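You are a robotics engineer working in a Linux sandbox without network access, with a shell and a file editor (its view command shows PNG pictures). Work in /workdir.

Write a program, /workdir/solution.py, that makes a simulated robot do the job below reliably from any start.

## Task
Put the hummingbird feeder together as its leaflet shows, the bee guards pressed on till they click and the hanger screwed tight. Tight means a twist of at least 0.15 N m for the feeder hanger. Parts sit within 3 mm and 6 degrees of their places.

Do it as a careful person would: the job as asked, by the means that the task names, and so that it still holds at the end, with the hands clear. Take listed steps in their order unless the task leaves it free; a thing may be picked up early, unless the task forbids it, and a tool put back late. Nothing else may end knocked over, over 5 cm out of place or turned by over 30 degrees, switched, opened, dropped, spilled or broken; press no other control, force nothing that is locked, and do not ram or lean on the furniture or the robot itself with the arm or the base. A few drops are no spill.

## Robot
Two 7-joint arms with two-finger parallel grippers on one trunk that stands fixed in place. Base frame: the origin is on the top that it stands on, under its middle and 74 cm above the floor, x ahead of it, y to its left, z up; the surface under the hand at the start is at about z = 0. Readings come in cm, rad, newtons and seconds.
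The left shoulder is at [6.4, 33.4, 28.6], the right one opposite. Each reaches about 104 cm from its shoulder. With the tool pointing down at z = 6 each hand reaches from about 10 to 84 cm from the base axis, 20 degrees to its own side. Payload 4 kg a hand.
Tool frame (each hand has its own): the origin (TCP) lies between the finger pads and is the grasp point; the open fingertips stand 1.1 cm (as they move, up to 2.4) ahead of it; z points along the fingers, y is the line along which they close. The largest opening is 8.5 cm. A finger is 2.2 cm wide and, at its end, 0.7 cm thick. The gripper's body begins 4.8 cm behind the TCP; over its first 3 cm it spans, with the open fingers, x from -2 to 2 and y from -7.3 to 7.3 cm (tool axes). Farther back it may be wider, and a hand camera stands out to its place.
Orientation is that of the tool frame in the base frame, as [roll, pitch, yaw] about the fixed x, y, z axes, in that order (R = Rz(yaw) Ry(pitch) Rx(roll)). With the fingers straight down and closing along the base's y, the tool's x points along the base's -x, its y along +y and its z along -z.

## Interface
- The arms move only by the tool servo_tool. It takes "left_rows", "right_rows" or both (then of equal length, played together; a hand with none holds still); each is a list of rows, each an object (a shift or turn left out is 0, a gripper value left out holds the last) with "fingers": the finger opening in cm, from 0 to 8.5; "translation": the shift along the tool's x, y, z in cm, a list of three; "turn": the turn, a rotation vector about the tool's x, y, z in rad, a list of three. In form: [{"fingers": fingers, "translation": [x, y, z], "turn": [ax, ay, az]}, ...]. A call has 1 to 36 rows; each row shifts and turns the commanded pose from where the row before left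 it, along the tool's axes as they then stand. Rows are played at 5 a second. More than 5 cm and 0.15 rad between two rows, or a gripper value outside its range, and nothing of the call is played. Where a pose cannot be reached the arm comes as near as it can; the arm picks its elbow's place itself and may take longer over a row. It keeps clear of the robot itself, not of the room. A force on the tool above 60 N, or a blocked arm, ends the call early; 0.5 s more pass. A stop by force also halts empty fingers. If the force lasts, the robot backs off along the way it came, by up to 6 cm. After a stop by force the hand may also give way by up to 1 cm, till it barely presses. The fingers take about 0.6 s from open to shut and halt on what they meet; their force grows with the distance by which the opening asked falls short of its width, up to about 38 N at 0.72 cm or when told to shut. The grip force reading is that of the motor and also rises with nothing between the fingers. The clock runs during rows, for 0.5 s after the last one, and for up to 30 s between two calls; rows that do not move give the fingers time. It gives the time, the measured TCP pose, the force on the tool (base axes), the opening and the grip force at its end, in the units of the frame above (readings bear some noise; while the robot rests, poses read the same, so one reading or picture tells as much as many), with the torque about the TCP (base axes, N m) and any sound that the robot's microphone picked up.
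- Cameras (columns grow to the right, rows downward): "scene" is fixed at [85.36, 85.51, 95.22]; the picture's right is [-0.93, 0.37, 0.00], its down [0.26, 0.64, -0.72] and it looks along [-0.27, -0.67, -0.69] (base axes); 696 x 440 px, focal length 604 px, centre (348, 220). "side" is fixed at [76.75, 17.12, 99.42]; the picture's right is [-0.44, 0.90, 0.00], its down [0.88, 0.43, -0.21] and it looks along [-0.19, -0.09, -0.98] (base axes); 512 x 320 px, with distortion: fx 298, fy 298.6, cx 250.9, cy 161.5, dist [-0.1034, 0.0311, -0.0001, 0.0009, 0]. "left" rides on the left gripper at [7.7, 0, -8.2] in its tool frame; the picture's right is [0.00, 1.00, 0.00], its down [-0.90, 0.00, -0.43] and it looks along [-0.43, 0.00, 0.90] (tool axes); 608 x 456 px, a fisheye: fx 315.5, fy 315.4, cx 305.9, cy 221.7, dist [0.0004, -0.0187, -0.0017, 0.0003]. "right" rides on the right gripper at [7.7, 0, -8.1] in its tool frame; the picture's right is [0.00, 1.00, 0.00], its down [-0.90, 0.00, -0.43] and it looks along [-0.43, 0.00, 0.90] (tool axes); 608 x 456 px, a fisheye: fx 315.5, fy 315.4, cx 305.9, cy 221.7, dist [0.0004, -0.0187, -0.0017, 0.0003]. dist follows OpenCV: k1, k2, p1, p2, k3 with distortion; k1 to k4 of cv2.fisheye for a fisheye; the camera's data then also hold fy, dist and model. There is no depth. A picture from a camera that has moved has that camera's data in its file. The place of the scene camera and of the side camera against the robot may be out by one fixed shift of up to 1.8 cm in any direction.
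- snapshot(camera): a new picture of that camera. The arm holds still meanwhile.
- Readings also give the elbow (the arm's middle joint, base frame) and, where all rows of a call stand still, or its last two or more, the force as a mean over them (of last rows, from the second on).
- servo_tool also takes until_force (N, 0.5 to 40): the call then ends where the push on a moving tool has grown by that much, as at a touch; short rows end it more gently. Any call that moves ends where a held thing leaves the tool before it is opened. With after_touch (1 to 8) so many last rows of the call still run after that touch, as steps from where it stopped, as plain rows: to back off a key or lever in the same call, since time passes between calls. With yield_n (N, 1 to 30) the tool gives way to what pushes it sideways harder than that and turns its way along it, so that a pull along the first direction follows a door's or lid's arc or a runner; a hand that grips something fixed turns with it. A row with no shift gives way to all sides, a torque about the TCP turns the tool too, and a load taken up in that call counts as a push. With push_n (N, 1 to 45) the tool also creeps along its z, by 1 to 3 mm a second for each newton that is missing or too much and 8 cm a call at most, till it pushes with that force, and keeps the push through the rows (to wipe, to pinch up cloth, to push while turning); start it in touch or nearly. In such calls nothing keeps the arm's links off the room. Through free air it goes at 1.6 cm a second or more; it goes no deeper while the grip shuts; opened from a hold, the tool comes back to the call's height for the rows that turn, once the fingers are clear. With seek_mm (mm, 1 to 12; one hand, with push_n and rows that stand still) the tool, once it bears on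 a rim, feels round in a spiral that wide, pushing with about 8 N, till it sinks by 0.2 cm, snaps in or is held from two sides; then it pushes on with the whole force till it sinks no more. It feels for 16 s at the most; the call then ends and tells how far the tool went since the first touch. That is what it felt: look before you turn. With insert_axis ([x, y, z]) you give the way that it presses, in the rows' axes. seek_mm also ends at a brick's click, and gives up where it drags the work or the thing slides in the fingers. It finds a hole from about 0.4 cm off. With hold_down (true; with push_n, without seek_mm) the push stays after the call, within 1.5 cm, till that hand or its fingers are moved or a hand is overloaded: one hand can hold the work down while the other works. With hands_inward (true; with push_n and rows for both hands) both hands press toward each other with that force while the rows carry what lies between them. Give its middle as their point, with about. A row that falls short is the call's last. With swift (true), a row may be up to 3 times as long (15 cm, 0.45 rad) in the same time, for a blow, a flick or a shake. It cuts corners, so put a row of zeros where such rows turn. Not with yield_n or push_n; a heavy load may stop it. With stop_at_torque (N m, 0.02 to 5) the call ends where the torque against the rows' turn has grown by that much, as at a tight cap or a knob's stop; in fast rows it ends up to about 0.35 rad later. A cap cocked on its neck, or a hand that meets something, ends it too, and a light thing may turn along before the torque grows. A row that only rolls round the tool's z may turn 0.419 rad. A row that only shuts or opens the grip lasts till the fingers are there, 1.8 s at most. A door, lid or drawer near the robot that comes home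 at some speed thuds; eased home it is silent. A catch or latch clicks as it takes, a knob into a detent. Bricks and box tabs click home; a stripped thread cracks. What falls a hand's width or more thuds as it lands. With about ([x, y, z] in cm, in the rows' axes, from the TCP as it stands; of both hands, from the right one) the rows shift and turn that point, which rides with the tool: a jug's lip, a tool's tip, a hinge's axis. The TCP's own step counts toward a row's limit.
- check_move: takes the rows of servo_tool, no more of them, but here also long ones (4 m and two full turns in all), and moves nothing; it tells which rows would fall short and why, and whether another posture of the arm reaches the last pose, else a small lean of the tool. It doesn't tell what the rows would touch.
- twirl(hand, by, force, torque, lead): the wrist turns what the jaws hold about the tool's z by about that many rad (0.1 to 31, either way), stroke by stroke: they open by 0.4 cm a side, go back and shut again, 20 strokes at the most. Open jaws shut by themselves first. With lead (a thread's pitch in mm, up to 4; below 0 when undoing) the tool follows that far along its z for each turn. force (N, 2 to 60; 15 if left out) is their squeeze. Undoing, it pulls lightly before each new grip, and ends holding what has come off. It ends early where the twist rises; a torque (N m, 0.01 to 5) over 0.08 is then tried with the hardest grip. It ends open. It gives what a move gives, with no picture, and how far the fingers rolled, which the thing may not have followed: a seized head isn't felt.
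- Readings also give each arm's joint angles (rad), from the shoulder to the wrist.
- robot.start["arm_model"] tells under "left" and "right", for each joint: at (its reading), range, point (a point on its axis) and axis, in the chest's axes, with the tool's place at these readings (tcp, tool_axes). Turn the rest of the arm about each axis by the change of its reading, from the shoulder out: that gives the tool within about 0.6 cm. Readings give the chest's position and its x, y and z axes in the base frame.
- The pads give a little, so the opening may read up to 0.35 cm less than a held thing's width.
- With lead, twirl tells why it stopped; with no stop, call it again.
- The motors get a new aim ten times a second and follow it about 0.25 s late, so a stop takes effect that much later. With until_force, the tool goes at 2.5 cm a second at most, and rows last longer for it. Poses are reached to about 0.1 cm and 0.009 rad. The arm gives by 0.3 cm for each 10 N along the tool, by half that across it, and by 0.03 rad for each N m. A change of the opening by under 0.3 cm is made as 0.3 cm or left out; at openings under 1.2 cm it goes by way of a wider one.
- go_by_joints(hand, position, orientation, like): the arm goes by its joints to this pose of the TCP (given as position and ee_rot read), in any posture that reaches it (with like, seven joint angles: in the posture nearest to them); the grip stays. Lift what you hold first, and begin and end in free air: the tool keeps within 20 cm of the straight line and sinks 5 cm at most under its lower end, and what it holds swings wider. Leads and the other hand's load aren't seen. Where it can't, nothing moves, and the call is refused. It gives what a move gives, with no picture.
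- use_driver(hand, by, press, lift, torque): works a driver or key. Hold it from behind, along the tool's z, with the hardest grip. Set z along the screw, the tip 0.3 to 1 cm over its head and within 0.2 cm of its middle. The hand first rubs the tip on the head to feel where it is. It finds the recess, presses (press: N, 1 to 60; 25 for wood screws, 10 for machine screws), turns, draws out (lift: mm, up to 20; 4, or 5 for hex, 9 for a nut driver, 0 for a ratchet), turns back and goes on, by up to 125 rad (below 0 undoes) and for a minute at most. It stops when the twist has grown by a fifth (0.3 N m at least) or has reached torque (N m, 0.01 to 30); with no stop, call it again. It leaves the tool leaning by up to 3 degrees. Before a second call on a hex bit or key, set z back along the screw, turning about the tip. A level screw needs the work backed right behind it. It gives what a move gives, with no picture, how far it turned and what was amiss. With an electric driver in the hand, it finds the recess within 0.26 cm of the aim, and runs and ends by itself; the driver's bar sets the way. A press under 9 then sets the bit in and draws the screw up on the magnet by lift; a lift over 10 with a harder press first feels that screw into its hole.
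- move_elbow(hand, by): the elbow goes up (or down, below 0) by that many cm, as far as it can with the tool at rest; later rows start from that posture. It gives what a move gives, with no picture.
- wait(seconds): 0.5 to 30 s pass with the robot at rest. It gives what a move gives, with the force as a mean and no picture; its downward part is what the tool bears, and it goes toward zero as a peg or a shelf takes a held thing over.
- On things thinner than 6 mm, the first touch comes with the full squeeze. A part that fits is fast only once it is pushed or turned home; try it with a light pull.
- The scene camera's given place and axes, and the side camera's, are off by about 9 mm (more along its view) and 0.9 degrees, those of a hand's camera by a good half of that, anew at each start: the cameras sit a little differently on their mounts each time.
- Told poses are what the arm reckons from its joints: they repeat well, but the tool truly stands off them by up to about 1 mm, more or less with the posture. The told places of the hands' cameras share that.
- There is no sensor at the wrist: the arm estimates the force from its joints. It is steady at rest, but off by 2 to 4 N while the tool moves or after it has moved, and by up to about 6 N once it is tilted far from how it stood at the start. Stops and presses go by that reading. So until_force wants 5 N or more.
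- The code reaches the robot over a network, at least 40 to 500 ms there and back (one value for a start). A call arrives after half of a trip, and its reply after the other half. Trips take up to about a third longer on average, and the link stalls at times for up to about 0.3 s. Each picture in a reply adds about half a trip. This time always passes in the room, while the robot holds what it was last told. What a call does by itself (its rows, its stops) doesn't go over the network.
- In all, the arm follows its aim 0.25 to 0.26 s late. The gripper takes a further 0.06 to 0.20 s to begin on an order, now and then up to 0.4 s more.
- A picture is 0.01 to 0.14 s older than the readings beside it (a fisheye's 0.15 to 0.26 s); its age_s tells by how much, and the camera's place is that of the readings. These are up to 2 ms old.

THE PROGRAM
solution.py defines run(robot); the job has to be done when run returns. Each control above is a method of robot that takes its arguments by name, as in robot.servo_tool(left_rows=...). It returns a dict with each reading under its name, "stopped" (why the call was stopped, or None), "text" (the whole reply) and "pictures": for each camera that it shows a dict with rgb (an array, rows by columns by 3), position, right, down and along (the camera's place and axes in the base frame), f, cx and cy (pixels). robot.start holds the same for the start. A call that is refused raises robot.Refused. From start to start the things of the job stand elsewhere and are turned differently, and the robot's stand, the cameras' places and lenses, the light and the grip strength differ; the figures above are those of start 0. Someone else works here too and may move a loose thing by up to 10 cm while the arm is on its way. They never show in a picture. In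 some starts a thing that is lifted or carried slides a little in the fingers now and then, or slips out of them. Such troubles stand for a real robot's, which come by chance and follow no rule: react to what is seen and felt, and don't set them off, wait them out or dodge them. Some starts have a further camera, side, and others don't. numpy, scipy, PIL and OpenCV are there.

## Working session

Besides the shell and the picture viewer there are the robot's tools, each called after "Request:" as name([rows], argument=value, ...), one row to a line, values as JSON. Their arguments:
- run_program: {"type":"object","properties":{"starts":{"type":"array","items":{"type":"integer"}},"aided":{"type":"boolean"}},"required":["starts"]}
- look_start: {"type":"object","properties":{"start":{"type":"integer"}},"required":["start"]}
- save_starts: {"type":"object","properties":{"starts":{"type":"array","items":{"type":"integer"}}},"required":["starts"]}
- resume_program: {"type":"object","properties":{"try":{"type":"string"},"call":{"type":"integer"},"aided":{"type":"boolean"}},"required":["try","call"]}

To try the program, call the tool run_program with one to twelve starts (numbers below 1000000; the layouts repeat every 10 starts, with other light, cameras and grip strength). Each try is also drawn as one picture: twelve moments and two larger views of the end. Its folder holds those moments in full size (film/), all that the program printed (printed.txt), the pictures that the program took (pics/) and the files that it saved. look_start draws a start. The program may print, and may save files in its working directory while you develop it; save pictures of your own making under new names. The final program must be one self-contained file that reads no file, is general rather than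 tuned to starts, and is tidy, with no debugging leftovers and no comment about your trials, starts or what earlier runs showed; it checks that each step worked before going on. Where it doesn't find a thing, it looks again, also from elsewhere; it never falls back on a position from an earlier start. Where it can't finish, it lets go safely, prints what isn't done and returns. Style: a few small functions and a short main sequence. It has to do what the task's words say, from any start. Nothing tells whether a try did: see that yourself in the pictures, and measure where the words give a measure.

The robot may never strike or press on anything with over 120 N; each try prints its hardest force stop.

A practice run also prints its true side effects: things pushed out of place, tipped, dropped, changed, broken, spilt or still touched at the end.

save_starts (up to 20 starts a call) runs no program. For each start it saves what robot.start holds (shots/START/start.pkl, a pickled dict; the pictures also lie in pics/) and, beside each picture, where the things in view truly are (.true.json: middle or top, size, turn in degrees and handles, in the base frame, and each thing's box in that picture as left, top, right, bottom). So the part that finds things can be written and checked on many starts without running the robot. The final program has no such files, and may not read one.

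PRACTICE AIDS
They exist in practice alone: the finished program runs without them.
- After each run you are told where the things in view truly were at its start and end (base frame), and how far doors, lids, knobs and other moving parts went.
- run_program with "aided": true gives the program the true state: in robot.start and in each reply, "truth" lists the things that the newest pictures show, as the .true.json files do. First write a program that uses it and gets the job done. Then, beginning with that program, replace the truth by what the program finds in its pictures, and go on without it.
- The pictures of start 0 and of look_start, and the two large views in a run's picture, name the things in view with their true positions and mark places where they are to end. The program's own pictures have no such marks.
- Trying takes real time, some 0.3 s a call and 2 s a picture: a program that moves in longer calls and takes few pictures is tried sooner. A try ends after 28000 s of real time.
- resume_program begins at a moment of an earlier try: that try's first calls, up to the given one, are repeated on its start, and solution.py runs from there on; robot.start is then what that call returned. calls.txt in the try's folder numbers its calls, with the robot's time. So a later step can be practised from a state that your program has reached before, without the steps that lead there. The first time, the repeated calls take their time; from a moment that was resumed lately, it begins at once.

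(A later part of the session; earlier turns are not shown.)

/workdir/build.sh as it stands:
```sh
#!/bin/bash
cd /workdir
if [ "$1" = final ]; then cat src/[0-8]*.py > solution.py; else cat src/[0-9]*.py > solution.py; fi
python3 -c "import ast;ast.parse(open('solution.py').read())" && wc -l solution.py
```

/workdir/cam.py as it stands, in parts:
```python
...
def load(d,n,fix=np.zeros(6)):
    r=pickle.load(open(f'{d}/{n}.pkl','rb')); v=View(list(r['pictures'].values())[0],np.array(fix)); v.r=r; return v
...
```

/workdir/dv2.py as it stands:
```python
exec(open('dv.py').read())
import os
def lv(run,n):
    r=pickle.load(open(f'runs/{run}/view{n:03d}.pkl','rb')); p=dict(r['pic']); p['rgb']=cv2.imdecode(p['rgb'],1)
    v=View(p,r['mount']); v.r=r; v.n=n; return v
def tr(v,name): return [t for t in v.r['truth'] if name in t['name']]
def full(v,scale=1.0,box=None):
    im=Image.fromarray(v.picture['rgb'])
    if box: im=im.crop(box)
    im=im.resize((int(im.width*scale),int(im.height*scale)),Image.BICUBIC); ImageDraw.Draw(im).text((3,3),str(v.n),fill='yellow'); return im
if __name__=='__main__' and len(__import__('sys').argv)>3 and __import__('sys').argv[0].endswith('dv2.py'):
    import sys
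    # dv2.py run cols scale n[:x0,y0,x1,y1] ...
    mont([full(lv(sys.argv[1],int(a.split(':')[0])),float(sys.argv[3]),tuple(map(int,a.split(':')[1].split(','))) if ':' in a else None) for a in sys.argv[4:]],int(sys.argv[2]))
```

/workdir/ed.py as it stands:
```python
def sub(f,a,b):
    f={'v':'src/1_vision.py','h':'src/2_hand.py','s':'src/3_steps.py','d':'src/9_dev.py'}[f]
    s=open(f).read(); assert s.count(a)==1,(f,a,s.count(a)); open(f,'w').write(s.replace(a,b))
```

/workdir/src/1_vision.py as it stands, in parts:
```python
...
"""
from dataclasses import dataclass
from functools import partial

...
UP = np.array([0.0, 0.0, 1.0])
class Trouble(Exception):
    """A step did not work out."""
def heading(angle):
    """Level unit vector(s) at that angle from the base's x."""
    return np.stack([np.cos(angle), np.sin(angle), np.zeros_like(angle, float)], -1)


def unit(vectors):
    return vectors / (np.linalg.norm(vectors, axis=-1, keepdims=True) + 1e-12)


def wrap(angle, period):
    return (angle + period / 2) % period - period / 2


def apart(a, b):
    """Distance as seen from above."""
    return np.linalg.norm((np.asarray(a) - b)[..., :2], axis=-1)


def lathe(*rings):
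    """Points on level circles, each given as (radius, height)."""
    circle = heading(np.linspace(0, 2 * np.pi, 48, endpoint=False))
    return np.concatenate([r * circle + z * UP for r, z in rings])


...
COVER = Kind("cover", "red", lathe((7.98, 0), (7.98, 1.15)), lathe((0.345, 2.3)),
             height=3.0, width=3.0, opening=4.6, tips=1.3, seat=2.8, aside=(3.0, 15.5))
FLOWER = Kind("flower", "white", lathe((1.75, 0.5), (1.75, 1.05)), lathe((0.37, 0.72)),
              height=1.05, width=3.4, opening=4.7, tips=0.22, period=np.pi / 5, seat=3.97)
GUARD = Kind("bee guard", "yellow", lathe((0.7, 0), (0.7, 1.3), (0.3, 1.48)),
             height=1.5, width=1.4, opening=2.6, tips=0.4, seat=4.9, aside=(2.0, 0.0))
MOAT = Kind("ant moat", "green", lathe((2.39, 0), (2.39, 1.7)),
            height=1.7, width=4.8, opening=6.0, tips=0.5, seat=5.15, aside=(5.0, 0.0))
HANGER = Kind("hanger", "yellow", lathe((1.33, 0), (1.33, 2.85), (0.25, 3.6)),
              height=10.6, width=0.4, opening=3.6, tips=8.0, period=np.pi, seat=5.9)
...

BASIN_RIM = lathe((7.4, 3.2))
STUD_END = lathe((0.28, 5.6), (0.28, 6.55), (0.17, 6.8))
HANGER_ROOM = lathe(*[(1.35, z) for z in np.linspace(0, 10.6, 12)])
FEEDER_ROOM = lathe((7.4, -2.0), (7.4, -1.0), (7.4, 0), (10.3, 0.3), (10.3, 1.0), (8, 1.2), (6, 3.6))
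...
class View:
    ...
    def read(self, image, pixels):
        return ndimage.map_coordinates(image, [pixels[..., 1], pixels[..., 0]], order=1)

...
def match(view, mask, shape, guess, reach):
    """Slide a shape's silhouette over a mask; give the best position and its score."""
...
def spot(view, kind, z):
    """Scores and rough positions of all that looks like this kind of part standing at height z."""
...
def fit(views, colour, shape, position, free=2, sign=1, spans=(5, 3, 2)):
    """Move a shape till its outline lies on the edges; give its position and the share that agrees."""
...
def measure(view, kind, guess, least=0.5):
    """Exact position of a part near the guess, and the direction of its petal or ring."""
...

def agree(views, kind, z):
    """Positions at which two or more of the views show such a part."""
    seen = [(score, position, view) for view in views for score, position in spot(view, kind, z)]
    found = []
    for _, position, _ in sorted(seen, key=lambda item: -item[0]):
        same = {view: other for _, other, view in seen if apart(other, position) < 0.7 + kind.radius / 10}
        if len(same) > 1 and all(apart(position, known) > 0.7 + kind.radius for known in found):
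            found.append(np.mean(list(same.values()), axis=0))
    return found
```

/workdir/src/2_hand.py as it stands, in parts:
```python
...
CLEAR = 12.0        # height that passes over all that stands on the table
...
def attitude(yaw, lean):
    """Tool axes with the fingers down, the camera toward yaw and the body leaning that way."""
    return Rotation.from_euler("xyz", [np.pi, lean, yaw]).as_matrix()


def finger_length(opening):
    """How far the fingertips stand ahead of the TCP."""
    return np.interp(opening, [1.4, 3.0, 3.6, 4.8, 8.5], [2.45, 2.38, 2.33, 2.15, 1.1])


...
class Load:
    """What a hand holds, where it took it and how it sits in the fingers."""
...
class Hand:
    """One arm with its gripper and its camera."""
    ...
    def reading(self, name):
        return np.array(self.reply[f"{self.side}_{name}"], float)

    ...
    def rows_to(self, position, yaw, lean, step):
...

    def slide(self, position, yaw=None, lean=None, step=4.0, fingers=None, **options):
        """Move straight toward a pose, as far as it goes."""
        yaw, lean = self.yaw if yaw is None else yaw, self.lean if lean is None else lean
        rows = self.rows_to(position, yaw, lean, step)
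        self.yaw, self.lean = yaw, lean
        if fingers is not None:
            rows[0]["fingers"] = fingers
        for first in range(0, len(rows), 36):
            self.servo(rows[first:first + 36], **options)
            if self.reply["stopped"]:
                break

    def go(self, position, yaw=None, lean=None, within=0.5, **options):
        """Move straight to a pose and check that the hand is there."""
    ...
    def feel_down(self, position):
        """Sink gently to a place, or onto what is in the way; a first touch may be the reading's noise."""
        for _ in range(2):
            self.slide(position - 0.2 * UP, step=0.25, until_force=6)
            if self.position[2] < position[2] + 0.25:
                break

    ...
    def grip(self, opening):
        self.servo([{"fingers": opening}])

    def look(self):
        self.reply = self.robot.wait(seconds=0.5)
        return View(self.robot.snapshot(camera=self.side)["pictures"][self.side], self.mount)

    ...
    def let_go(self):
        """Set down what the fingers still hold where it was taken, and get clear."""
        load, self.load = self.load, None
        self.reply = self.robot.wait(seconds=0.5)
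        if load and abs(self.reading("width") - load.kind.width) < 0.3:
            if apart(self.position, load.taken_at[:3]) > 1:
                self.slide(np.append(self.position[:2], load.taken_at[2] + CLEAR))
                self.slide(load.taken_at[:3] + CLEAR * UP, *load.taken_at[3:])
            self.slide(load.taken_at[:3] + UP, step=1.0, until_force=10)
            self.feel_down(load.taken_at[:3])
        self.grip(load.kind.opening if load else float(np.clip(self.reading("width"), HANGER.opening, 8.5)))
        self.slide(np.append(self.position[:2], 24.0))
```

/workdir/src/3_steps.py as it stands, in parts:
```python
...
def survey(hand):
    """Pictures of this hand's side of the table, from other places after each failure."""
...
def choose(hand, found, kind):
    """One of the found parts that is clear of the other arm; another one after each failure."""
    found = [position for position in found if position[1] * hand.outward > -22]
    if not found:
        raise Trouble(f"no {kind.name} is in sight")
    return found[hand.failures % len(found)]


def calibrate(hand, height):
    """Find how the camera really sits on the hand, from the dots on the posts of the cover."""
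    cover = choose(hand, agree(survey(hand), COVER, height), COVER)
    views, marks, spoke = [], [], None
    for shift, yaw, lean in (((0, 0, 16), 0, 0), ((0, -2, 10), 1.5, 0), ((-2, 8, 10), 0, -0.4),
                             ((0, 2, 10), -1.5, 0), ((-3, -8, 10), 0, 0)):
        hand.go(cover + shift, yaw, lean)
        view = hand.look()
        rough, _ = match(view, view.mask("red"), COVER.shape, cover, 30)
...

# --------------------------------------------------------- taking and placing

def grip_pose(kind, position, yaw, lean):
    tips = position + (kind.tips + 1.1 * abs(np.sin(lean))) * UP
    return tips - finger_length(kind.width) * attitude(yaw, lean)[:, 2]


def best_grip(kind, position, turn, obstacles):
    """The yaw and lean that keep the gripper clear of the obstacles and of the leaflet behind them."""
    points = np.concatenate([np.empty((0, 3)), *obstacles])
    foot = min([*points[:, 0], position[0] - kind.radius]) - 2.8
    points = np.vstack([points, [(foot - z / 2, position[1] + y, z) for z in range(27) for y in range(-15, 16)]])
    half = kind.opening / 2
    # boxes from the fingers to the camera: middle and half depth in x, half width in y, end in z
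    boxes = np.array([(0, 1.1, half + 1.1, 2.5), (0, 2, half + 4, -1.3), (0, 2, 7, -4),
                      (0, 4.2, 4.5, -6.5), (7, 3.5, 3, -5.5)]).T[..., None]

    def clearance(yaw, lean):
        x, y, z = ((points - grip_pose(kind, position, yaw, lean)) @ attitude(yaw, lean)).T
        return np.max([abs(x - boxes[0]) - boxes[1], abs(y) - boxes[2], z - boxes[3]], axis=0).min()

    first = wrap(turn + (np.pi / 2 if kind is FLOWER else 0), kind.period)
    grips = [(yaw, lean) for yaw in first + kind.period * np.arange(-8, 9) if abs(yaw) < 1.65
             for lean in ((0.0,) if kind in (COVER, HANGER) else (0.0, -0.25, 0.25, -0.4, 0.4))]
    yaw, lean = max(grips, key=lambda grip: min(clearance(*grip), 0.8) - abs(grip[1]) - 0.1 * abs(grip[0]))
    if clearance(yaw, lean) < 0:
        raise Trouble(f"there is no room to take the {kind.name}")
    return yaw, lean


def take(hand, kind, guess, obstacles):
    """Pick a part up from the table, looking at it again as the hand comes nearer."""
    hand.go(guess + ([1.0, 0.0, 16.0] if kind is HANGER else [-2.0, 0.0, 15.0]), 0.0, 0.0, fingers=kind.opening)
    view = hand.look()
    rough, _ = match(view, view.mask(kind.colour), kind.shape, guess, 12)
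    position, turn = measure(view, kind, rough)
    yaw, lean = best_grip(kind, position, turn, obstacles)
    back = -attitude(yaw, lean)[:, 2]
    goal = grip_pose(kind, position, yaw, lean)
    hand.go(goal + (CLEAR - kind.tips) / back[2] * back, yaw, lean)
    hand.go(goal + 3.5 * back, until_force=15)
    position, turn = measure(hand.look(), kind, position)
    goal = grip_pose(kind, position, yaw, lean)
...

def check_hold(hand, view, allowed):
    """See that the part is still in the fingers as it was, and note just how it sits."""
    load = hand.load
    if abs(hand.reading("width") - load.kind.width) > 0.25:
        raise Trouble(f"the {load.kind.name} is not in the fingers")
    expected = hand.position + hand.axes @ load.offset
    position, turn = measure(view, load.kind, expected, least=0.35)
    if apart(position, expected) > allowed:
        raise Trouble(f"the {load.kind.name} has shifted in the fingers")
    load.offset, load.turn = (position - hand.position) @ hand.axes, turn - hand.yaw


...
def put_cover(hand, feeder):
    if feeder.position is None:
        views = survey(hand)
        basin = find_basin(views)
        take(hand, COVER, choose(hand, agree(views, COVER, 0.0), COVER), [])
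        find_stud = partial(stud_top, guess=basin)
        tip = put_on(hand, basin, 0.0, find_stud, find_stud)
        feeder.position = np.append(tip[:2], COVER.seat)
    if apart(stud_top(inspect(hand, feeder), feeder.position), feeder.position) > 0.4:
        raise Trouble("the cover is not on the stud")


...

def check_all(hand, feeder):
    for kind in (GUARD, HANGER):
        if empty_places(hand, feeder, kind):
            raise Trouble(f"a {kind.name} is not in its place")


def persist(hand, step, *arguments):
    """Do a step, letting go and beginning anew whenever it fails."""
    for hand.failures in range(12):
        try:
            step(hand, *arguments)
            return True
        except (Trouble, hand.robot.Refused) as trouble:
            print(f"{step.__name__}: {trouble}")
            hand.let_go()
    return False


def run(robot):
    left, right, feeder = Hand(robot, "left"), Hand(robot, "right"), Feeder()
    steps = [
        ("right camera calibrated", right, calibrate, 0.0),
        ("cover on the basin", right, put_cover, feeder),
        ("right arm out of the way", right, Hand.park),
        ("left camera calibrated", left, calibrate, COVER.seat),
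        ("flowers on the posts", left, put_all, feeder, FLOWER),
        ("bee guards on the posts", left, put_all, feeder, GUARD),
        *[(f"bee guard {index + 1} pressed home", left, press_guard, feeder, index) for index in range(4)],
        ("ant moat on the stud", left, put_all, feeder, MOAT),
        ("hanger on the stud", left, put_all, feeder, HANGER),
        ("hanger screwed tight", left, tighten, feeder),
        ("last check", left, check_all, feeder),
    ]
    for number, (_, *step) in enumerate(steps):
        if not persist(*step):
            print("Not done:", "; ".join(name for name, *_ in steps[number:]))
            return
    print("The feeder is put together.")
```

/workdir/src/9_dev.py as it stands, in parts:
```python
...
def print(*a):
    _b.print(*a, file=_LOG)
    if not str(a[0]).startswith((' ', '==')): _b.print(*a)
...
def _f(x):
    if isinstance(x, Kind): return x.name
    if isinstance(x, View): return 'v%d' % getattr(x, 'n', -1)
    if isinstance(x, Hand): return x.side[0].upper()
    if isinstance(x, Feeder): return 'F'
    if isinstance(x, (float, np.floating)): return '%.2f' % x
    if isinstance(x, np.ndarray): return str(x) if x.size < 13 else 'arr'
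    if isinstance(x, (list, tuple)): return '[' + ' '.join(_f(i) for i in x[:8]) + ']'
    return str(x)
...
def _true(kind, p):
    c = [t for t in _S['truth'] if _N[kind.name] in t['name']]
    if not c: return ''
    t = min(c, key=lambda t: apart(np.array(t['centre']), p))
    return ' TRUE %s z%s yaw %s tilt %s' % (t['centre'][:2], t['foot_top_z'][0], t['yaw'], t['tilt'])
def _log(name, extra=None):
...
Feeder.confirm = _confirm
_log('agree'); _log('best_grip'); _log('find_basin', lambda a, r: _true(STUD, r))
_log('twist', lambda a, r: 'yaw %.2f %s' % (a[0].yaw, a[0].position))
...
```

View /workdir/v/a.png

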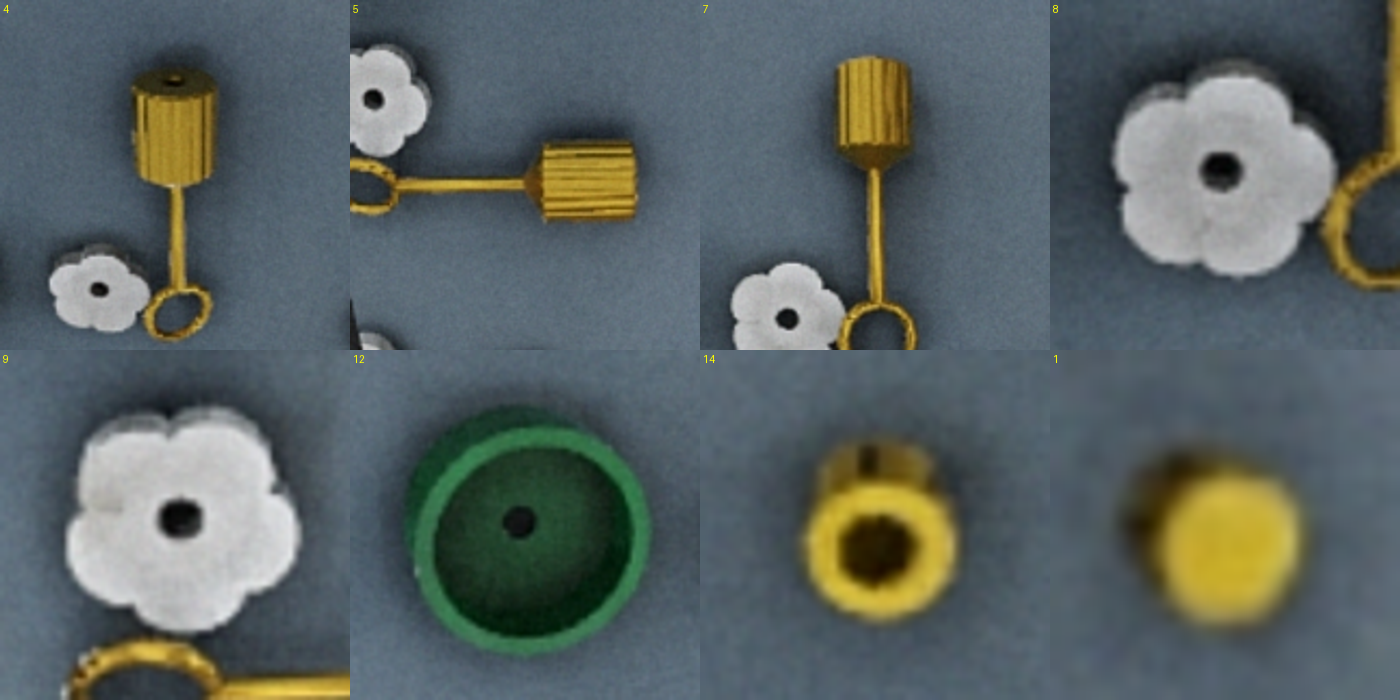

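```bash
cd /workdir; cp -r src src_v3; cat > e3.py <<'EOF'
exec(open('ed.py').read())
sub('v','from dataclasses import dataclass\n','from dataclasses import dataclass, replace\n')
sub('v','BASIN_RIM = lathe','BORE = lathe((0.37, 0))       # the mouth of the hole in a part\'s underside\nBASIN_RIM = lathe')
sub('v','''def agree(views, kind, z):''','''def examine(views, kind, guess):
    """The middle of a part that may have fallen over, and the direction of its top."""
    half = kind.shape[:, 2].max() / 2
    mask = views[0].mask(kind.colour)

    def judge(axis):
        turn = Rotation.align_vectors([axis], [UP])[0]
        body, bore = turn.apply(kind.shape - half * UP), turn.apply(BORE - half * UP)
        rough, _ = match(views[0], mask, body, np.append(guess[:2], half if axis[2] else kind.radius), 12)
        middle, score = fit(views, kind.colour, body, rough)
        facing = [view for view in views if unit(middle - view.eye) @ axis > 0.25]
        found, share = fit(facing, kind.colour, bore, middle, 3, -1, (4, 3)) if facing else (middle, 0.5)
        return score + share * (abs(found[2] - middle[2]) < 0.17), middle, axis

    return max(map(judge, [UP, -UP, *heading(np.arange(24) * np.pi / 12)]), key=lambda verdict: verdict[0])[1:]


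def agree(views, kind, z):''')
sub('h','''    def slide(self''','''    def reaches(self, position, yaw, lean):
        rows = self.rows_to(position, yaw, lean, 4.0)[:36]
        return "fall short" not in self.robot.check_move(**{f"{self.side}_rows": rows})["text"]

    def slide(self''')
sub('h','if load and abs(self.reading("width") - load.kind.width) < 0.3:','if load and self.reading("width") > load.kind.width - 0.25:')
s=open('src/3_steps.py').read()
a=s.index('def grip_pose('); b=s.index('def check_hold(')
new='''def grip_pose(kind, position, yaw, lean):
    """Where the TCP has to be for the lowest corner of the pads to bear on a part."""
    tips = position + kind.tips * UP + 1.1 * (abs(np.sin(lean)) * UP - np.sin(lean) * heading(yaw))
    return tips - finger_length(kind.width) * attitude(yaw, lean)[:, 2]


def clear_grips(kind, position, yaws, leans, obstacles, margin=0.0):
    """The pairs of yaw and lean that keep the gripper off the obstacles, the best first."""
    half = kind.opening / 2
    # boxes from the fingers to the wrist: middle and half depth in x, half width in y, ends in z
    boxes = np.array([(0, 1.1, half + 1.1, -5, 2.5), (0, 2, half + 4, -7, -1.3), (0, 2, 7, -10, -4),
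                      (0, 4.2, 4.5, -15, -6.5), (7, 3.5, 3, -15, -5.5), (0, 5.5, 5.5, -37, -14)]).T[..., None]

    def room(yaw, lean):
        x, y, z = ((obstacles - grip_pose(kind, position, yaw, lean)) @ attitude(yaw, lean)).T
        return np.max([abs(x - boxes[0]) - boxes[1], abs(y) - boxes[2], boxes[3] - z, z - boxes[4]], axis=0).min()

    rooms = {(yaw, lean): room(yaw, lean) for yaw in yaws if abs(yaw) < 1.65 for lean in leans}
    return sorted((grip for grip in rooms if rooms[grip] > margin),
                  key=lambda grip: abs(grip[1]) + 0.1 * abs(grip[0]) - min(rooms[grip], margin + 0.8))


def best_grip(hand, kind, choices, obstacles):
    """The first place, yaw and lean among the choices of place, yaws and leans that is clear and within reach."""
    for position, yaws, leans in choices:
        for yaw, lean in clear_grips(kind, position, yaws, leans, obstacles):
            goal = grip_pose(kind, position, yaw, lean)
            if hand.reaches(goal, yaw, lean) and hand.reaches(way_in(goal, yaw, lean)[0], yaw, lean):
                return goal, yaw, lean
    raise Trouble(f"there is no room for the {kind.name}")


def way_in(goal, yaw, lean):
    """Two stations on the way down to a grip: clear of everything, and a little back along the fingers."""
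    near = goal - (3.5 + 2.0 * abs(lean)) * attitude(yaw, lean)[:, 2]
    return np.append(near[:2], goal[2] + CLEAR), near


def way_out(hand):
    for station in way_in(hand.position, hand.yaw, hand.lean)[::-1]:
        hand.go(station, step=2.0)


def take(hand, kind, guess, obstacles):
    """Pick a part up from the table, looking at it again as the hand comes nearer."""
    hand.go(guess + ([1.0, 0.0, 16.0] if kind is HANGER else [-2.0, 0.0, 15.0]), 0.0, 0.0, fingers=kind.opening)
    view = hand.look()
    rough, _ = match(view, view.mask(kind.colour), kind.shape, guess, 12)
    position, turn = measure(view, kind, rough)
    yaws = wrap(turn + (np.pi / 2 if kind is FLOWER else 0), kind.period) + kind.period * np.arange(-8, 9)
    leans = [0.0] if kind in (COVER, HANGER) else [0.0, -0.25, 0.25, -0.4, 0.4]
    goal, yaw, lean = best_grip(hand, kind, [(position, yaws, leans)], obstacles)
    high, near = way_in(goal, yaw, lean)
    hand.go(high, yaw, lean)
    hand.go(near, until_force=15)
    position, turn = measure(hand.look(), kind, position)
    goal = grip_pose(kind, position, yaw, lean)
    hand.go(goal, within=0.15, step=0.5, until_force=10)
    hand.grip(0.0)
    hand.load = Load(kind, np.append(goal, [yaw, lean]), (position - hand.position) @ hand.axes, turn - yaw)
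    check_hold(hand, hand.look(), 0.35)
    way_out(hand)


def set_right(hand, kind, guess, obstacles):
    """Move a part that has fallen over or lies in a tight spot into the open; tell whether there was need."""
    views = []
    for shift in ((1, 0, 14), (-1, 13, 14), (-1, -13, 14)):
        hand.go(np.clip(guess + shift, -22, [70, 38, 14]), 0.0, 0.0, fingers=8.5)
        views.append(hand.look())
    middle, axis = examine(views, kind, guess)
    place, along = (middle + 0.5 * axis) * [1, 1, 0], np.arctan2(axis[1], axis[0])
    if axis[2] > 0 and clear_grips(kind, place, YAWS[::3], [0.0, -0.25, 0.25], obstacles, 0.3):
        return False
    body = replace(kind, tips=0.2, width=2 * kind.radius, opening=2 * kind.radius + 1.3)
    choices = [(place, YAWS, [0.0, -0.4, 0.4, -0.7, -0.9])]
    if axis[2] < 0:
        choices[:0] = [(place, YAWS, [0.62])]
    elif axis[2] == 0:
        choices[:0] = [(place, [along], [0.55]), (place, [wrap(along, np.pi)], [0.0, 0.25, -0.25])]
    goal, yaw, lean = best_grip(hand, body, choices, obstacles)
    # a grip that leans far forward is swung back by a quarter turn, or by so much more that the part topples
    swung, yaws = ({0.55: -1.02, 0.62: -1.2}[lean], YAWS) if lean > 0.5 else (lean, [-1.5, 1.5])
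    spots = sorted(OPEN_SPOTS, key=lambda spot: -apart(obstacles, spot).min())
    end, end_yaw, _ = best_grip(hand, body, [(spot, yaws, [swung]) for spot in spots], obstacles)
    high, near = way_in(goal, yaw, lean)
    hand.go(high, yaw, lean, fingers=body.opening)
    hand.go(near, until_force=15)
    hand.go(goal, within=0.15, step=0.5, until_force=10)
    hand.grip(0.0)
    hand.load = Load(body, np.append(goal, [yaw, lean]), np.zeros(3), 0.0)
    way_out(hand)
    hand.go(end + (CLEAR + 2.0) * UP, end_yaw, 0.0)
    hand.go(end + CLEAR * UP, lean=swung)
    hand.go(end + 2.5 * UP, until_force=20)
    hand.feel_down(end)
    hand.load = None
    hand.grip(body.opening + 1.0)
    way_out(hand)
    return True


'''
open('src/3_steps.py','w').write(s[:a]+new+s[b:])
sub('s','# --------------------------------------------------------- taking and placing\n','''# --------------------------------------------------------- taking and placing

YAWS = np.arange(-8, 9) * 0.2
OPEN_SPOTS = [np.array([x, y, 0.0]) for x in (52, 56, 60) for y in (12, 16, 20, 24)]

''')
sub('s','''    """One of the found parts that is clear of the other arm; another one after each failure."""
    found = [position for position in found if position[1] * hand.outward > -22]
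''','''    """One of the found parts that is on this hand's part of the table; another one after each failure."""
    found = [position for position in found if -22 < position[1] * hand.outward < 42 and position[0] < 74]
''')
sub('s','''def calibrate(''','''def surroundings(parts):
    """Points on the given things, on the leaflet that leans back behind them and on the railing at the left."""
    points = np.concatenate([np.empty((0, 3)), *parts])
    foot = points[abs(points[:, 1]) < 20, 0].min(initial=34.0) - 2.8
    leaflet = [(foot - z / 2, y, z) for z in range(27) for y in range(-26, 27)]
    return np.vstack([points, leaflet, [(x, 49, z) for z in range(0, 23, 2) for x in range(20, 80, 2)]])


def find_part(hand, feeder, kind):
    """A loose part of that kind, and the obstacles round it."""
    views = survey(hand)
    loose = {other: [p for p in agree(views, other, 0.0) if apart(p, feeder.position) > 8] for other in LOOSE}
    guess = choose(hand, loose[kind], kind)
    others = [p + (HANGER_ROOM if other is HANGER else other.shape)
              for other in LOOSE for p in loose[other] if p is not guess]
    return guess, surroundings(others + [feeder.position + FEEDER_ROOM, [guess - (0.7, 0, 3)]])


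def calibrate(''')
sub('s','COVER, 0.0), COVER), [])','COVER, 0.0), COVER), surroundings([]))')
sub('s','''        views = survey(hand)
        loose = {other: [p for p in agree(views, other, 0.0) if apart(p, feeder.position) > 8] for other in LOOSE}
        guess = choose(hand, loose[kind], kind)
        obstacles = [p + (HANGER_ROOM if other is HANGER else other.shape)
                     for other in LOOSE for p in loose[other] if p is not guess]
        take(hand, kind, guess, obstacles + [feeder.position + FEEDER_ROOM])
''','''        guess, obstacles = find_part(hand, feeder, kind)
        if hand.failures and set_right(hand, kind, guess, obstacles):
            raise Trouble(f"the {kind.name} lay badly and was set down anew")
        take(hand, kind, guess, obstacles)
''')
s=open('src/3_steps.py').read()
a=s.index('def check_all('); b=s.index('def persist(')
open('src/3_steps.py','w').write(s[:a]+s[b:])
sub('s','''        ("last check", left, check_all, feeder),\n''','''        ("left arm out of the way", left, Hand.park),\n''')
sub('d',"_log('agree'); _log('best_grip');","_log('agree'); _log('best_grip'); _log('examine', lambda a, r: _true(a[1], r[0])); _log('set_right');")
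sub('d',"    if isinstance(x, (list, tuple)): return","    if isinstance(x, list) and x and isinstance(x[0], tuple): return 'choices'\n    if isinstance(x, (list, tuple)): return")
EOF
python3 e3.py; ./build.sh; cat > t43.py <<'EOF'
exec(open('dv2.py').read().split("if __name__")[0])
for run,ns in (('021_start39',(71,72,73)),('023_start40',(1,2,3))):
    vs=[lv(run,n) for n in ns]
    for k in LOOSE:
        print(run,k.name,[[(round(s,2),p[:2].round(1).tolist()) for s,p in spot(v,k,0.0)] for v in vs] if (k is HANGER and '023' in run) else '', [p[:2].round(1).tolist() for p in agree(vs,k,0.0)])
for n in list(range(66,69))+list(range(71,74))+list(range(76,79))+list(range(81,84)):
    v=lv('021_start39',n); p,s=match(v,v.mask('white'),FLOWER.shape,np.array([49.1,4.5,0]),8); print(n,v.eye.round(0),p.round(1),round(s,2))
for ns,k,c in (((4,5,6),HANGER,(64,19.6,0)),((8,9,10),FLOWER,(57,22.4,0)),((12,13),MOAT,(57.2,28.9,0)),((14,),GUARD,(35.6,38.1,0))):
    t=time.time(); print(k.name,examine([lv('023_start40',n) for n in ns],k,np.array(c)),time.time()-t)
EOF
python3 t43.py
```

```text
974 solution.py
021_start39 flower  [[72.4, 50.2]]
021_start39 bee guard  [[43.0, 19.5], [43.1, 7.3], [37.6, 20.3], [36.5, 8.5], [21.7, -49.9]]
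021_start39 ant moat  [[51.0, 29.5]]
021_start39 hanger  [[29.0, 24.8]]
023_start40 flower  [[47.1, 9.5], [54.8, 10.5], [61.6, 9.2], [57.1, 22.6]]
023_start40 bee guard  [[37.3, 3.5], [35.8, 13.4], [39.1, 14.7], [35.6, 38.5]]
023_start40 ant moat  [[57.3, 29.0]]
023_start40 hanger [[(0.85, [64.0, 19.7])], [(0.88, [64.0, 19.6])], [(0.7, [64.0, 19.6])]] [[64.0, 19.7]]
66 [41. 26. 38.] [49.6  5.1 -0. ] 0.51
67 [41. 14. 38.] [49.5  4.9 -0. ] 0.43
68 [41.  2. 38.] [49.4  4.7 -0. ] 0.39
71 [44. 21. 38.] [49.5  5.1 -0. ] 0.54
72 [44.  9. 38.] [49.5  5.4 -0. ] 0.4
73 [44. -3. 38.] [49.4  4.7 -0. ] 0.28
76 [50. 26. 38.] [49.5  4.8 -0. ] 0.52
77 [50. 14. 38.] [49.2  5.  -0. ] 0.42
78 [50.  2. 38.] [49.5  4.9 -0. ] 0.38
81 [41. 21. 38.] [49.4  5.2 -0. ] 0.52
82 [41.  9. 38.] [49.3  4.7 -0. ] 0.43
83 [41. -3. 38.] [49.5  4.9 -0. ] 0.29
hanger (array([64.487, 19.628,  1.33 ]), array([1., 0., 0.])) 1.3091435432434082
flower (array([56.963, 22.509,  0.525]), array([0., 0., 1.])) 1.0319819450378418
ant moat (array([57.155, 28.959,  0.85 ]), array([0., 0., 1.])) 0.7367227077484131
bee guard (array([35.545, 38.104,  0.74 ]), array([0., 0., 1.])) 0.43063879013061523
```

```bash
cd /workdir && cat build.sh && wc -l src/* && cat src/1_vision.py
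```

```text
#!/bin/bash
cd /workdir
if [ "$1" = final ]; then cat src/[0-8]*.py > solution.py; else cat src/[0-9]*.py > solution.py; fi
python3 -c "import ast;ast.parse(open('solution.py').read())" && wc -l solution.py
  294 src/1_vision.py
  145 src/2_hand.py
  443 src/3_steps.py
   92 src/9_dev.py
  974 total
"""Put the hummingbird feeder together: cover, flowers, bee guards, ant moat, hanger.

Lengths are in cm, angles in rad, forces in N.  Each hand measures with its own
camera, which it first calibrates on the cover's post tips.  A part's position
is the middle of its underside.
"""
from dataclasses import dataclass, replace
from functools import partial

import cv2
import numpy as np
from scipy import ndimage
from scipy.optimize import least_squares
from scipy.spatial.transform import Rotation

UP = np.array([0.0, 0.0, 1.0])


class Trouble(Exception):
    """A step did not work out."""


def heading(angle):
    """Level unit vector(s) at that angle from the base's x."""
    return np.stack([np.cos(angle), np.sin(angle), np.zeros_like(angle, float)], -1)


def unit(vectors):
    return vectors / (np.linalg.norm(vectors, axis=-1, keepdims=True) + 1e-12)


def wrap(angle, period):
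    return (angle + period / 2) % period - period / 2


def apart(a, b):
    """Distance as seen from above."""
    return np.linalg.norm((np.asarray(a) - b)[..., :2], axis=-1)


def lathe(*rings):
    """Points on level circles, each given as (radius, height)."""
    circle = heading(np.linspace(0, 2 * np.pi, 48, endpoint=False))
    return np.concatenate([r * circle + z * UP for r, z in rings])


# ------------------------------------------------------------------ the parts

@dataclass(frozen=True, eq=False)
class Kind:
    name: str
    colour: str
    shape: np.ndarray           # its convex body
    hole: np.ndarray = None     # the rim of its hole, where that shows from above
    height: float = 0.0
    width: float = 0.0          # between the fingers
    opening: float = 0.0        # of the fingers before and after holding it
    tips: float = 0.0           # height of the fingertips over its underside
    period: float = 0.2         # between the directions from which it can be taken
    seat: float = 0.0           # height of its underside on the feeder
    aside: tuple = (4.0, 0.0)   # where its place shows beside it, ahead and to the left

    @property
    def radius(self):
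        return self.shape[:, 0].max()


STUD = Kind("basin", "yellow", lathe((0.25, 4.8), (0.25, 6.7)), height=6.8)
COVER = Kind("cover", "red", lathe((7.98, 0), (7.98, 1.15)), lathe((0.345, 2.3)),
             height=3.0, width=3.0, opening=4.6, tips=1.3, seat=2.8, aside=(3.0, 15.5))
FLOWER = Kind("flower", "white", lathe((1.75, 0.5), (1.75, 1.05)), lathe((0.37, 0.72)),
              height=1.05, width=3.4, opening=4.7, tips=0.22, period=np.pi / 5, seat=3.97)
GUARD = Kind("bee guard", "yellow", lathe((0.7, 0), (0.7, 1.3), (0.3, 1.48)),
             height=1.5, width=1.4, opening=2.6, tips=0.4, seat=4.9, aside=(2.0, 0.0))
MOAT = Kind("ant moat", "green", lathe((2.39, 0), (2.39, 1.7)),
            height=1.7, width=4.8, opening=6.0, tips=0.5, seat=5.15, aside=(5.0, 0.0))
HANGER = Kind("hanger", "yellow", lathe((1.33, 0), (1.33, 2.85), (0.25, 3.6)),
              height=10.6, width=0.4, opening=3.6, tips=8.0, period=np.pi, seat=5.9)
LOOSE = (FLOWER, GUARD, MOAT, HANGER)

BORE = lathe((0.37, 0))       # the mouth of the hole in a part's underside
BASIN_RIM = lathe((7.4, 3.2))
STUD_END = lathe((0.28, 5.6), (0.28, 6.55), (0.17, 6.8))
HANGER_ROOM = lathe(*[(1.35, z) for z in np.linspace(0, 10.6, 12)])
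FEEDER_ROOM = lathe((7.4, -2.0), (7.4, -1.0), (7.4, 0), (10.3, 0.3), (10.3, 1.0), (8, 1.2), (6, 3.6))
POST_RADIUS = 5.2
RING_HEIGHT, RING_RADIUS = 9.25, 1.15
TINTS = {"red": (2, -1, -1), "yellow": (0, 1, -1), "green": (-1, 2, -1), "white": (0, 1, 1)}


# --------------------------------------------------------------------- seeing

class View:
    """A hand camera's picture, with the correction of its mount applied."""

    def __init__(self, picture, mount):
        self.picture = picture
        self.focal = np.array([picture["f"], picture["fy"]])
        self.centre = np.array([picture["cx"], picture["cy"]])
        self.rgb = r, g, b = ndimage.gaussian_filter(np.moveaxis(picture["rgb"], -1, 0).astype(float), (0, 0.7, 0.7))
        self.bright = np.maximum(np.maximum(r, g), b)
        self.layers = {"red": r - np.maximum(g, b), "yellow": np.minimum(g, 3 * r - 2 * g) - b,
                       "green": g - np.maximum(r, b), "white": np.minimum(np.minimum(r, g), b)}
        self.remount(mount)

    def remount(self, mount):
        told = np.array([self.picture[k] for k in ("right", "down", "along")]).T
        self.eye = self.picture["position"] + told @ mount[:3]
        self.axes = told @ Rotation.from_rotvec(mount[3:]).as_matrix()

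    def bend(self, angle):
        return np.polyval([*self.picture["dist"][::-1], 1.0], angle ** 2)

    def project(self, points):
        p = (points - self.eye) @ self.axes
        off = np.linalg.norm(p[..., :2], axis=-1, keepdims=True) + 1e-12
        angle = np.arctan2(off, p[..., 2:])
        return self.centre + self.focal * p[..., :2] / off * angle * self.bend(angle)

    def lift(self, pixels, z):
        """Where the pixels' rays meet the level z."""
        q = (np.asarray(pixels, float) - self.centre) / self.focal
        angle = off = np.linalg.norm(q, axis=-1, keepdims=True) + 1e-12
        for _ in range(5):
            angle = off / self.bend(angle)
        ray = np.concatenate([q / off * np.sin(angle), np.cos(angle)], -1) @ self.axes.T
        return self.eye + ray * (z - self.eye[2]) / np.minimum(ray[..., 2:], -0.05)

    def read(self, image, pixels):
        return ndimage.map_coordinates(image, [pixels[..., 1], pixels[..., 0]], order=1)

    def sample(self, colour, points):
        return self.read(self.layers[colour], self.project(points))

    def mask(self, colour):
        layer = self.layers[colour]
        if colour == "white":
            table = np.median(layer[40:260, 120:490])
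            return (layer > min(1.35 * table, table + 45)) & (layer > 0.7 * self.bright)
        return layer > {"red": 0.14, "yellow": 0.2, "green": 0.075}[colour] * (self.bright + 15)


def match(view, mask, shape, guess, reach):
    """Slide a shape's silhouette over a mask; give the best position and its score."""
    middle = shape.mean(0)
    outline = view.project(shape + guess)
    low = np.floor(outline.min(0)).astype(int) - 6
    size = np.ceil(outline.max(0)).astype(int) + 7 - low
    inside = np.zeros(size[::-1], np.uint8)
    hull = cv2.convexHull(np.round((outline - low) * 16).astype(np.int32))
    cv2.fillConvexPoly(inside, hull, 1, shift=4)
    band = cv2.dilate(inside, np.ones((9, 9))) - cv2.dilate(inside, np.ones((3, 3)))
    stencil = (inside / inside.sum() - band / band.sum()).astype(np.float32)
    shift = np.float32([[1, 0, reach - low[0]], [0, 1, reach - low[1]]])
    patch = cv2.warpAffine(mask.astype(np.float32), shift, tuple(size + 2 * reach))
    _, score, _, best = cv2.minMaxLoc(cv2.matchTemplate(patch, stencil, cv2.TM_CCORR))
    pixel = view.project(guess + middle) + np.array(best) - reach
    return view.lift(pixel, guess[2] + middle[2]) - middle, score


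def spot(view, kind, z):
    """Scores and rough positions of all that looks like this kind of part standing at height z."""
    mask, step = view.mask(kind.colour), max(kind.radius / 4, 0.15)
    grid = np.stack(np.meshgrid(np.arange(22, 76, step), np.arange(-48, 48, step), [z]), -1)[:, :, 0]
    plan = view.read(mask.astype(np.float32), view.project(grid + kind.shape.mean(0)))
    size = kind.radius / step
    blobs = ndimage.gaussian_filter(plan, 0.6 * size) - ndimage.gaussian_filter(plan, 1.5 * size)
    found = []
    for position in grid[(blobs == ndimage.maximum_filter(blobs, 9)) & (blobs > 0.2)]:
        for reach in (8 + int(12 * step), 4):
            position, score = match(view, mask, kind.shape, position, reach)
        if score > (0.64 if kind in LOOSE else 0.45):
            found.append((score, position))
    return found


def trace(view, colour, points, span, sign):
    """Look for the colour's edge across the outline of a convex set of points."""
    hull = cv2.convexHull(view.project(points).astype(np.float32), returnPoints=False).ravel()
    corners = points[np.append(hull, hull[0])]
    run = np.append(0, np.cumsum(np.linalg.norm(np.diff(view.project(corners), axis=0), axis=1)))
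    stops = np.linspace(0, run[-1], 72, endpoint=False)
    rim = np.stack([np.interp(stops, run, c) for c in corners.T], -1)
    pixels = view.project(rim)
    normal = unit(np.roll(pixels, -1, 0) - np.roll(pixels, 1, 0))[:, ::-1] * [1, -1]
    steps = np.arange(-span - 0.5, span + 0.51, 0.1)
    rgb = np.stack([view.read(plane, pixels[:, None] + normal[:, None] * steps[:, None]) for plane in view.rgb], -1)
    change, tint = unit(rgb[:, :8].mean(1) - rgb[:, -8:].mean(1)), sign * unit(np.array(TINTS[colour]))
    profile = np.einsum("nsc,nc->ns", rgb, change + tint)
    drop = ndimage.gaussian_filter1d(profile[:, :-10] - profile[:, 10:], 3, axis=1)
    edge = pixels + normal * steps[5:-5][drop.argmax(1), None]
    clear = (change @ tint > 0) & (drop.max(1) > 4.5) & (drop.argmax(1) % (drop.shape[1] - 1) > 0)
    return rim[clear], normal[clear], edge[clear]


def fit(views, colour, shape, position, free=2, sign=1, spans=(5, 3, 2)):
    """Move a shape till its outline lies on the edges; give its position and the share that agrees."""
    position, share = np.array(position, float), 0.0
    for span in spans:
        marks = [(view, *trace(view, colour, shape + position, span, sign)) for view in views]

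        def misses(step):
            step = np.pad(step, (0, 3 - free))
            return np.concatenate([((view.project(rim + step) - edge) * normal).sum(1)
                                   for view, rim, normal, edge in marks] + [step])

        best = least_squares(misses, np.zeros(free), loss="cauchy", f_scale=0.7)
        position[:free] += best.x
        share = np.sum(np.abs(best.fun[:-3]) < span / 2) / (72 * len(views))
    return position, share


def phase(view, colour, centre, radii, lobes):
    """Direction of one of the lobes that the colour makes round a centre, and their strength."""
    angles = np.linspace(0, 2 * np.pi, 720, endpoint=False)
    ring = view.sample(colour, centre + np.multiply.outer(radii, heading(angles))).mean(0)
    wave = np.mean(ring * np.exp(1j * lobes * angles))
    return np.angle(wave) / lobes, abs(wave)


def spoke_angle(view, cover):
    """Direction of a spoke of the cover's perch ring."""
    angles = np.linspace(0, 2 * np.pi, 1440, endpoint=False)
    points = cover + 0.75 * UP + np.multiply.outer([8.6, 8.9, 9.2], heading(angles))
    ring = view.read(view.mask("red").astype(float), view.project(points)).min(0)
    ridge = ndimage.gaussian_filter1d(ring, 6, mode="wrap") - ndimage.gaussian_filter1d(ring, 20, mode="wrap")
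    return angles[np.maximum(ridge, 0).reshape(4, -1).sum(0).argmax()]


def post_tips(cover, spoke):
    return cover + COVER.height * UP + POST_RADIUS * heading(spoke + np.pi / 4 + np.arange(4) * np.pi / 2)


def post_dot(view, image, tip, reach):
    """The dot on a post's tip near there, which is dark in that image of the view, or None."""
    grid = np.arange(-reach, reach + 0.001, 0.015)
    points = tip + np.stack(np.meshgrid(grid, grid, [0.0]), -1)
    around = heading(np.arange(12) * np.pi / 6)
    depth = (np.sort(view.read(image, view.project(points + 0.21 * around)))[..., :6].mean(-1)
             - view.read(image, view.project(points + 0.04 * around)).mean(-1))
    depth = ndimage.gaussian_filter(depth, 2)
    i, j = np.unravel_index(depth.argmax(), depth.shape)
    inside = 0 < min(i, j) and max(i, j) < len(grid) - 1
    return points[i, j, 0] if inside and depth[i, j] > 5 else None


def ring_angle(view, hanger):
    """Direction of the plane of the hanger's ring."""
    angles, round_ring = np.linspace(0, np.pi, 90, endpoint=False), np.linspace(0, 2 * np.pi, 60)
    across = np.multiply.outer(np.cos(round_ring), heading(angles))
    upward = np.multiply.outer(np.sin(round_ring), UP)[:, None]
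    shine = view.sample("yellow", hanger + RING_HEIGHT * UP + RING_RADIUS * (across + upward))
    return angles[np.sqrt(np.maximum(shine, 0)).mean(0).argmax()]


def measure(view, kind, guess, least=0.5):
    """Exact position of a part near the guess, and the direction of its petal or ring."""
    if kind.hole is None:
        position, share = fit([view], kind.colour, kind.shape, guess)
    else:
        position, share = fit([view], kind.colour, kind.hole, guess, sign=-1, spans=(4, 3, 2))
    if share < least:
        raise Trouble(f"the {kind.name} is not where it was")
    if kind is FLOWER:
        return position, phase(view, "white", position + FLOWER.height * UP, [1.55, 1.7, 1.9], 5)[0]
    return position, ring_angle(view, position) if kind is HANGER else 0.0


def examine(views, kind, guess):
    """The middle of a part that may have fallen over, and the direction of its top."""
    half = kind.shape[:, 2].max() / 2
    mask = views[0].mask(kind.colour)

    def judge(axis):
        turn = Rotation.align_vectors([axis], [UP])[0]
        body, bore = turn.apply(kind.shape - half * UP), turn.apply(BORE - half * UP)
        rough, _ = match(views[0], mask, body, np.append(guess[:2], half if axis[2] else kind.radius), 12)
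        middle, score = fit(views, kind.colour, body, rough)
        facing = [view for view in views if unit(middle - view.eye) @ axis > 0.25]
        found, share = fit(facing, kind.colour, bore, middle, 3, -1, (4, 3)) if facing else (middle, 0.5)
        return score + share * (abs(found[2] - middle[2]) < 0.17), middle, axis

    return max(map(judge, [UP, -UP, *heading(np.arange(24) * np.pi / 12)]), key=lambda verdict: verdict[0])[1:]


def agree(views, kind, z):
    """Positions at which two or more of the views show such a part."""
    seen = [(score, position, view) for view in views for score, position in spot(view, kind, z)]
    found = []
    for _, position, _ in sorted(seen, key=lambda item: -item[0]):
        same = {view: other for _, other, view in seen if apart(other, position) < 0.7 + kind.radius / 10}
        if len(same) > 1 and all(apart(position, known) > 0.7 + kind.radius for known in found):
            found.append(np.mean(list(same.values()), axis=0))
    return found
```

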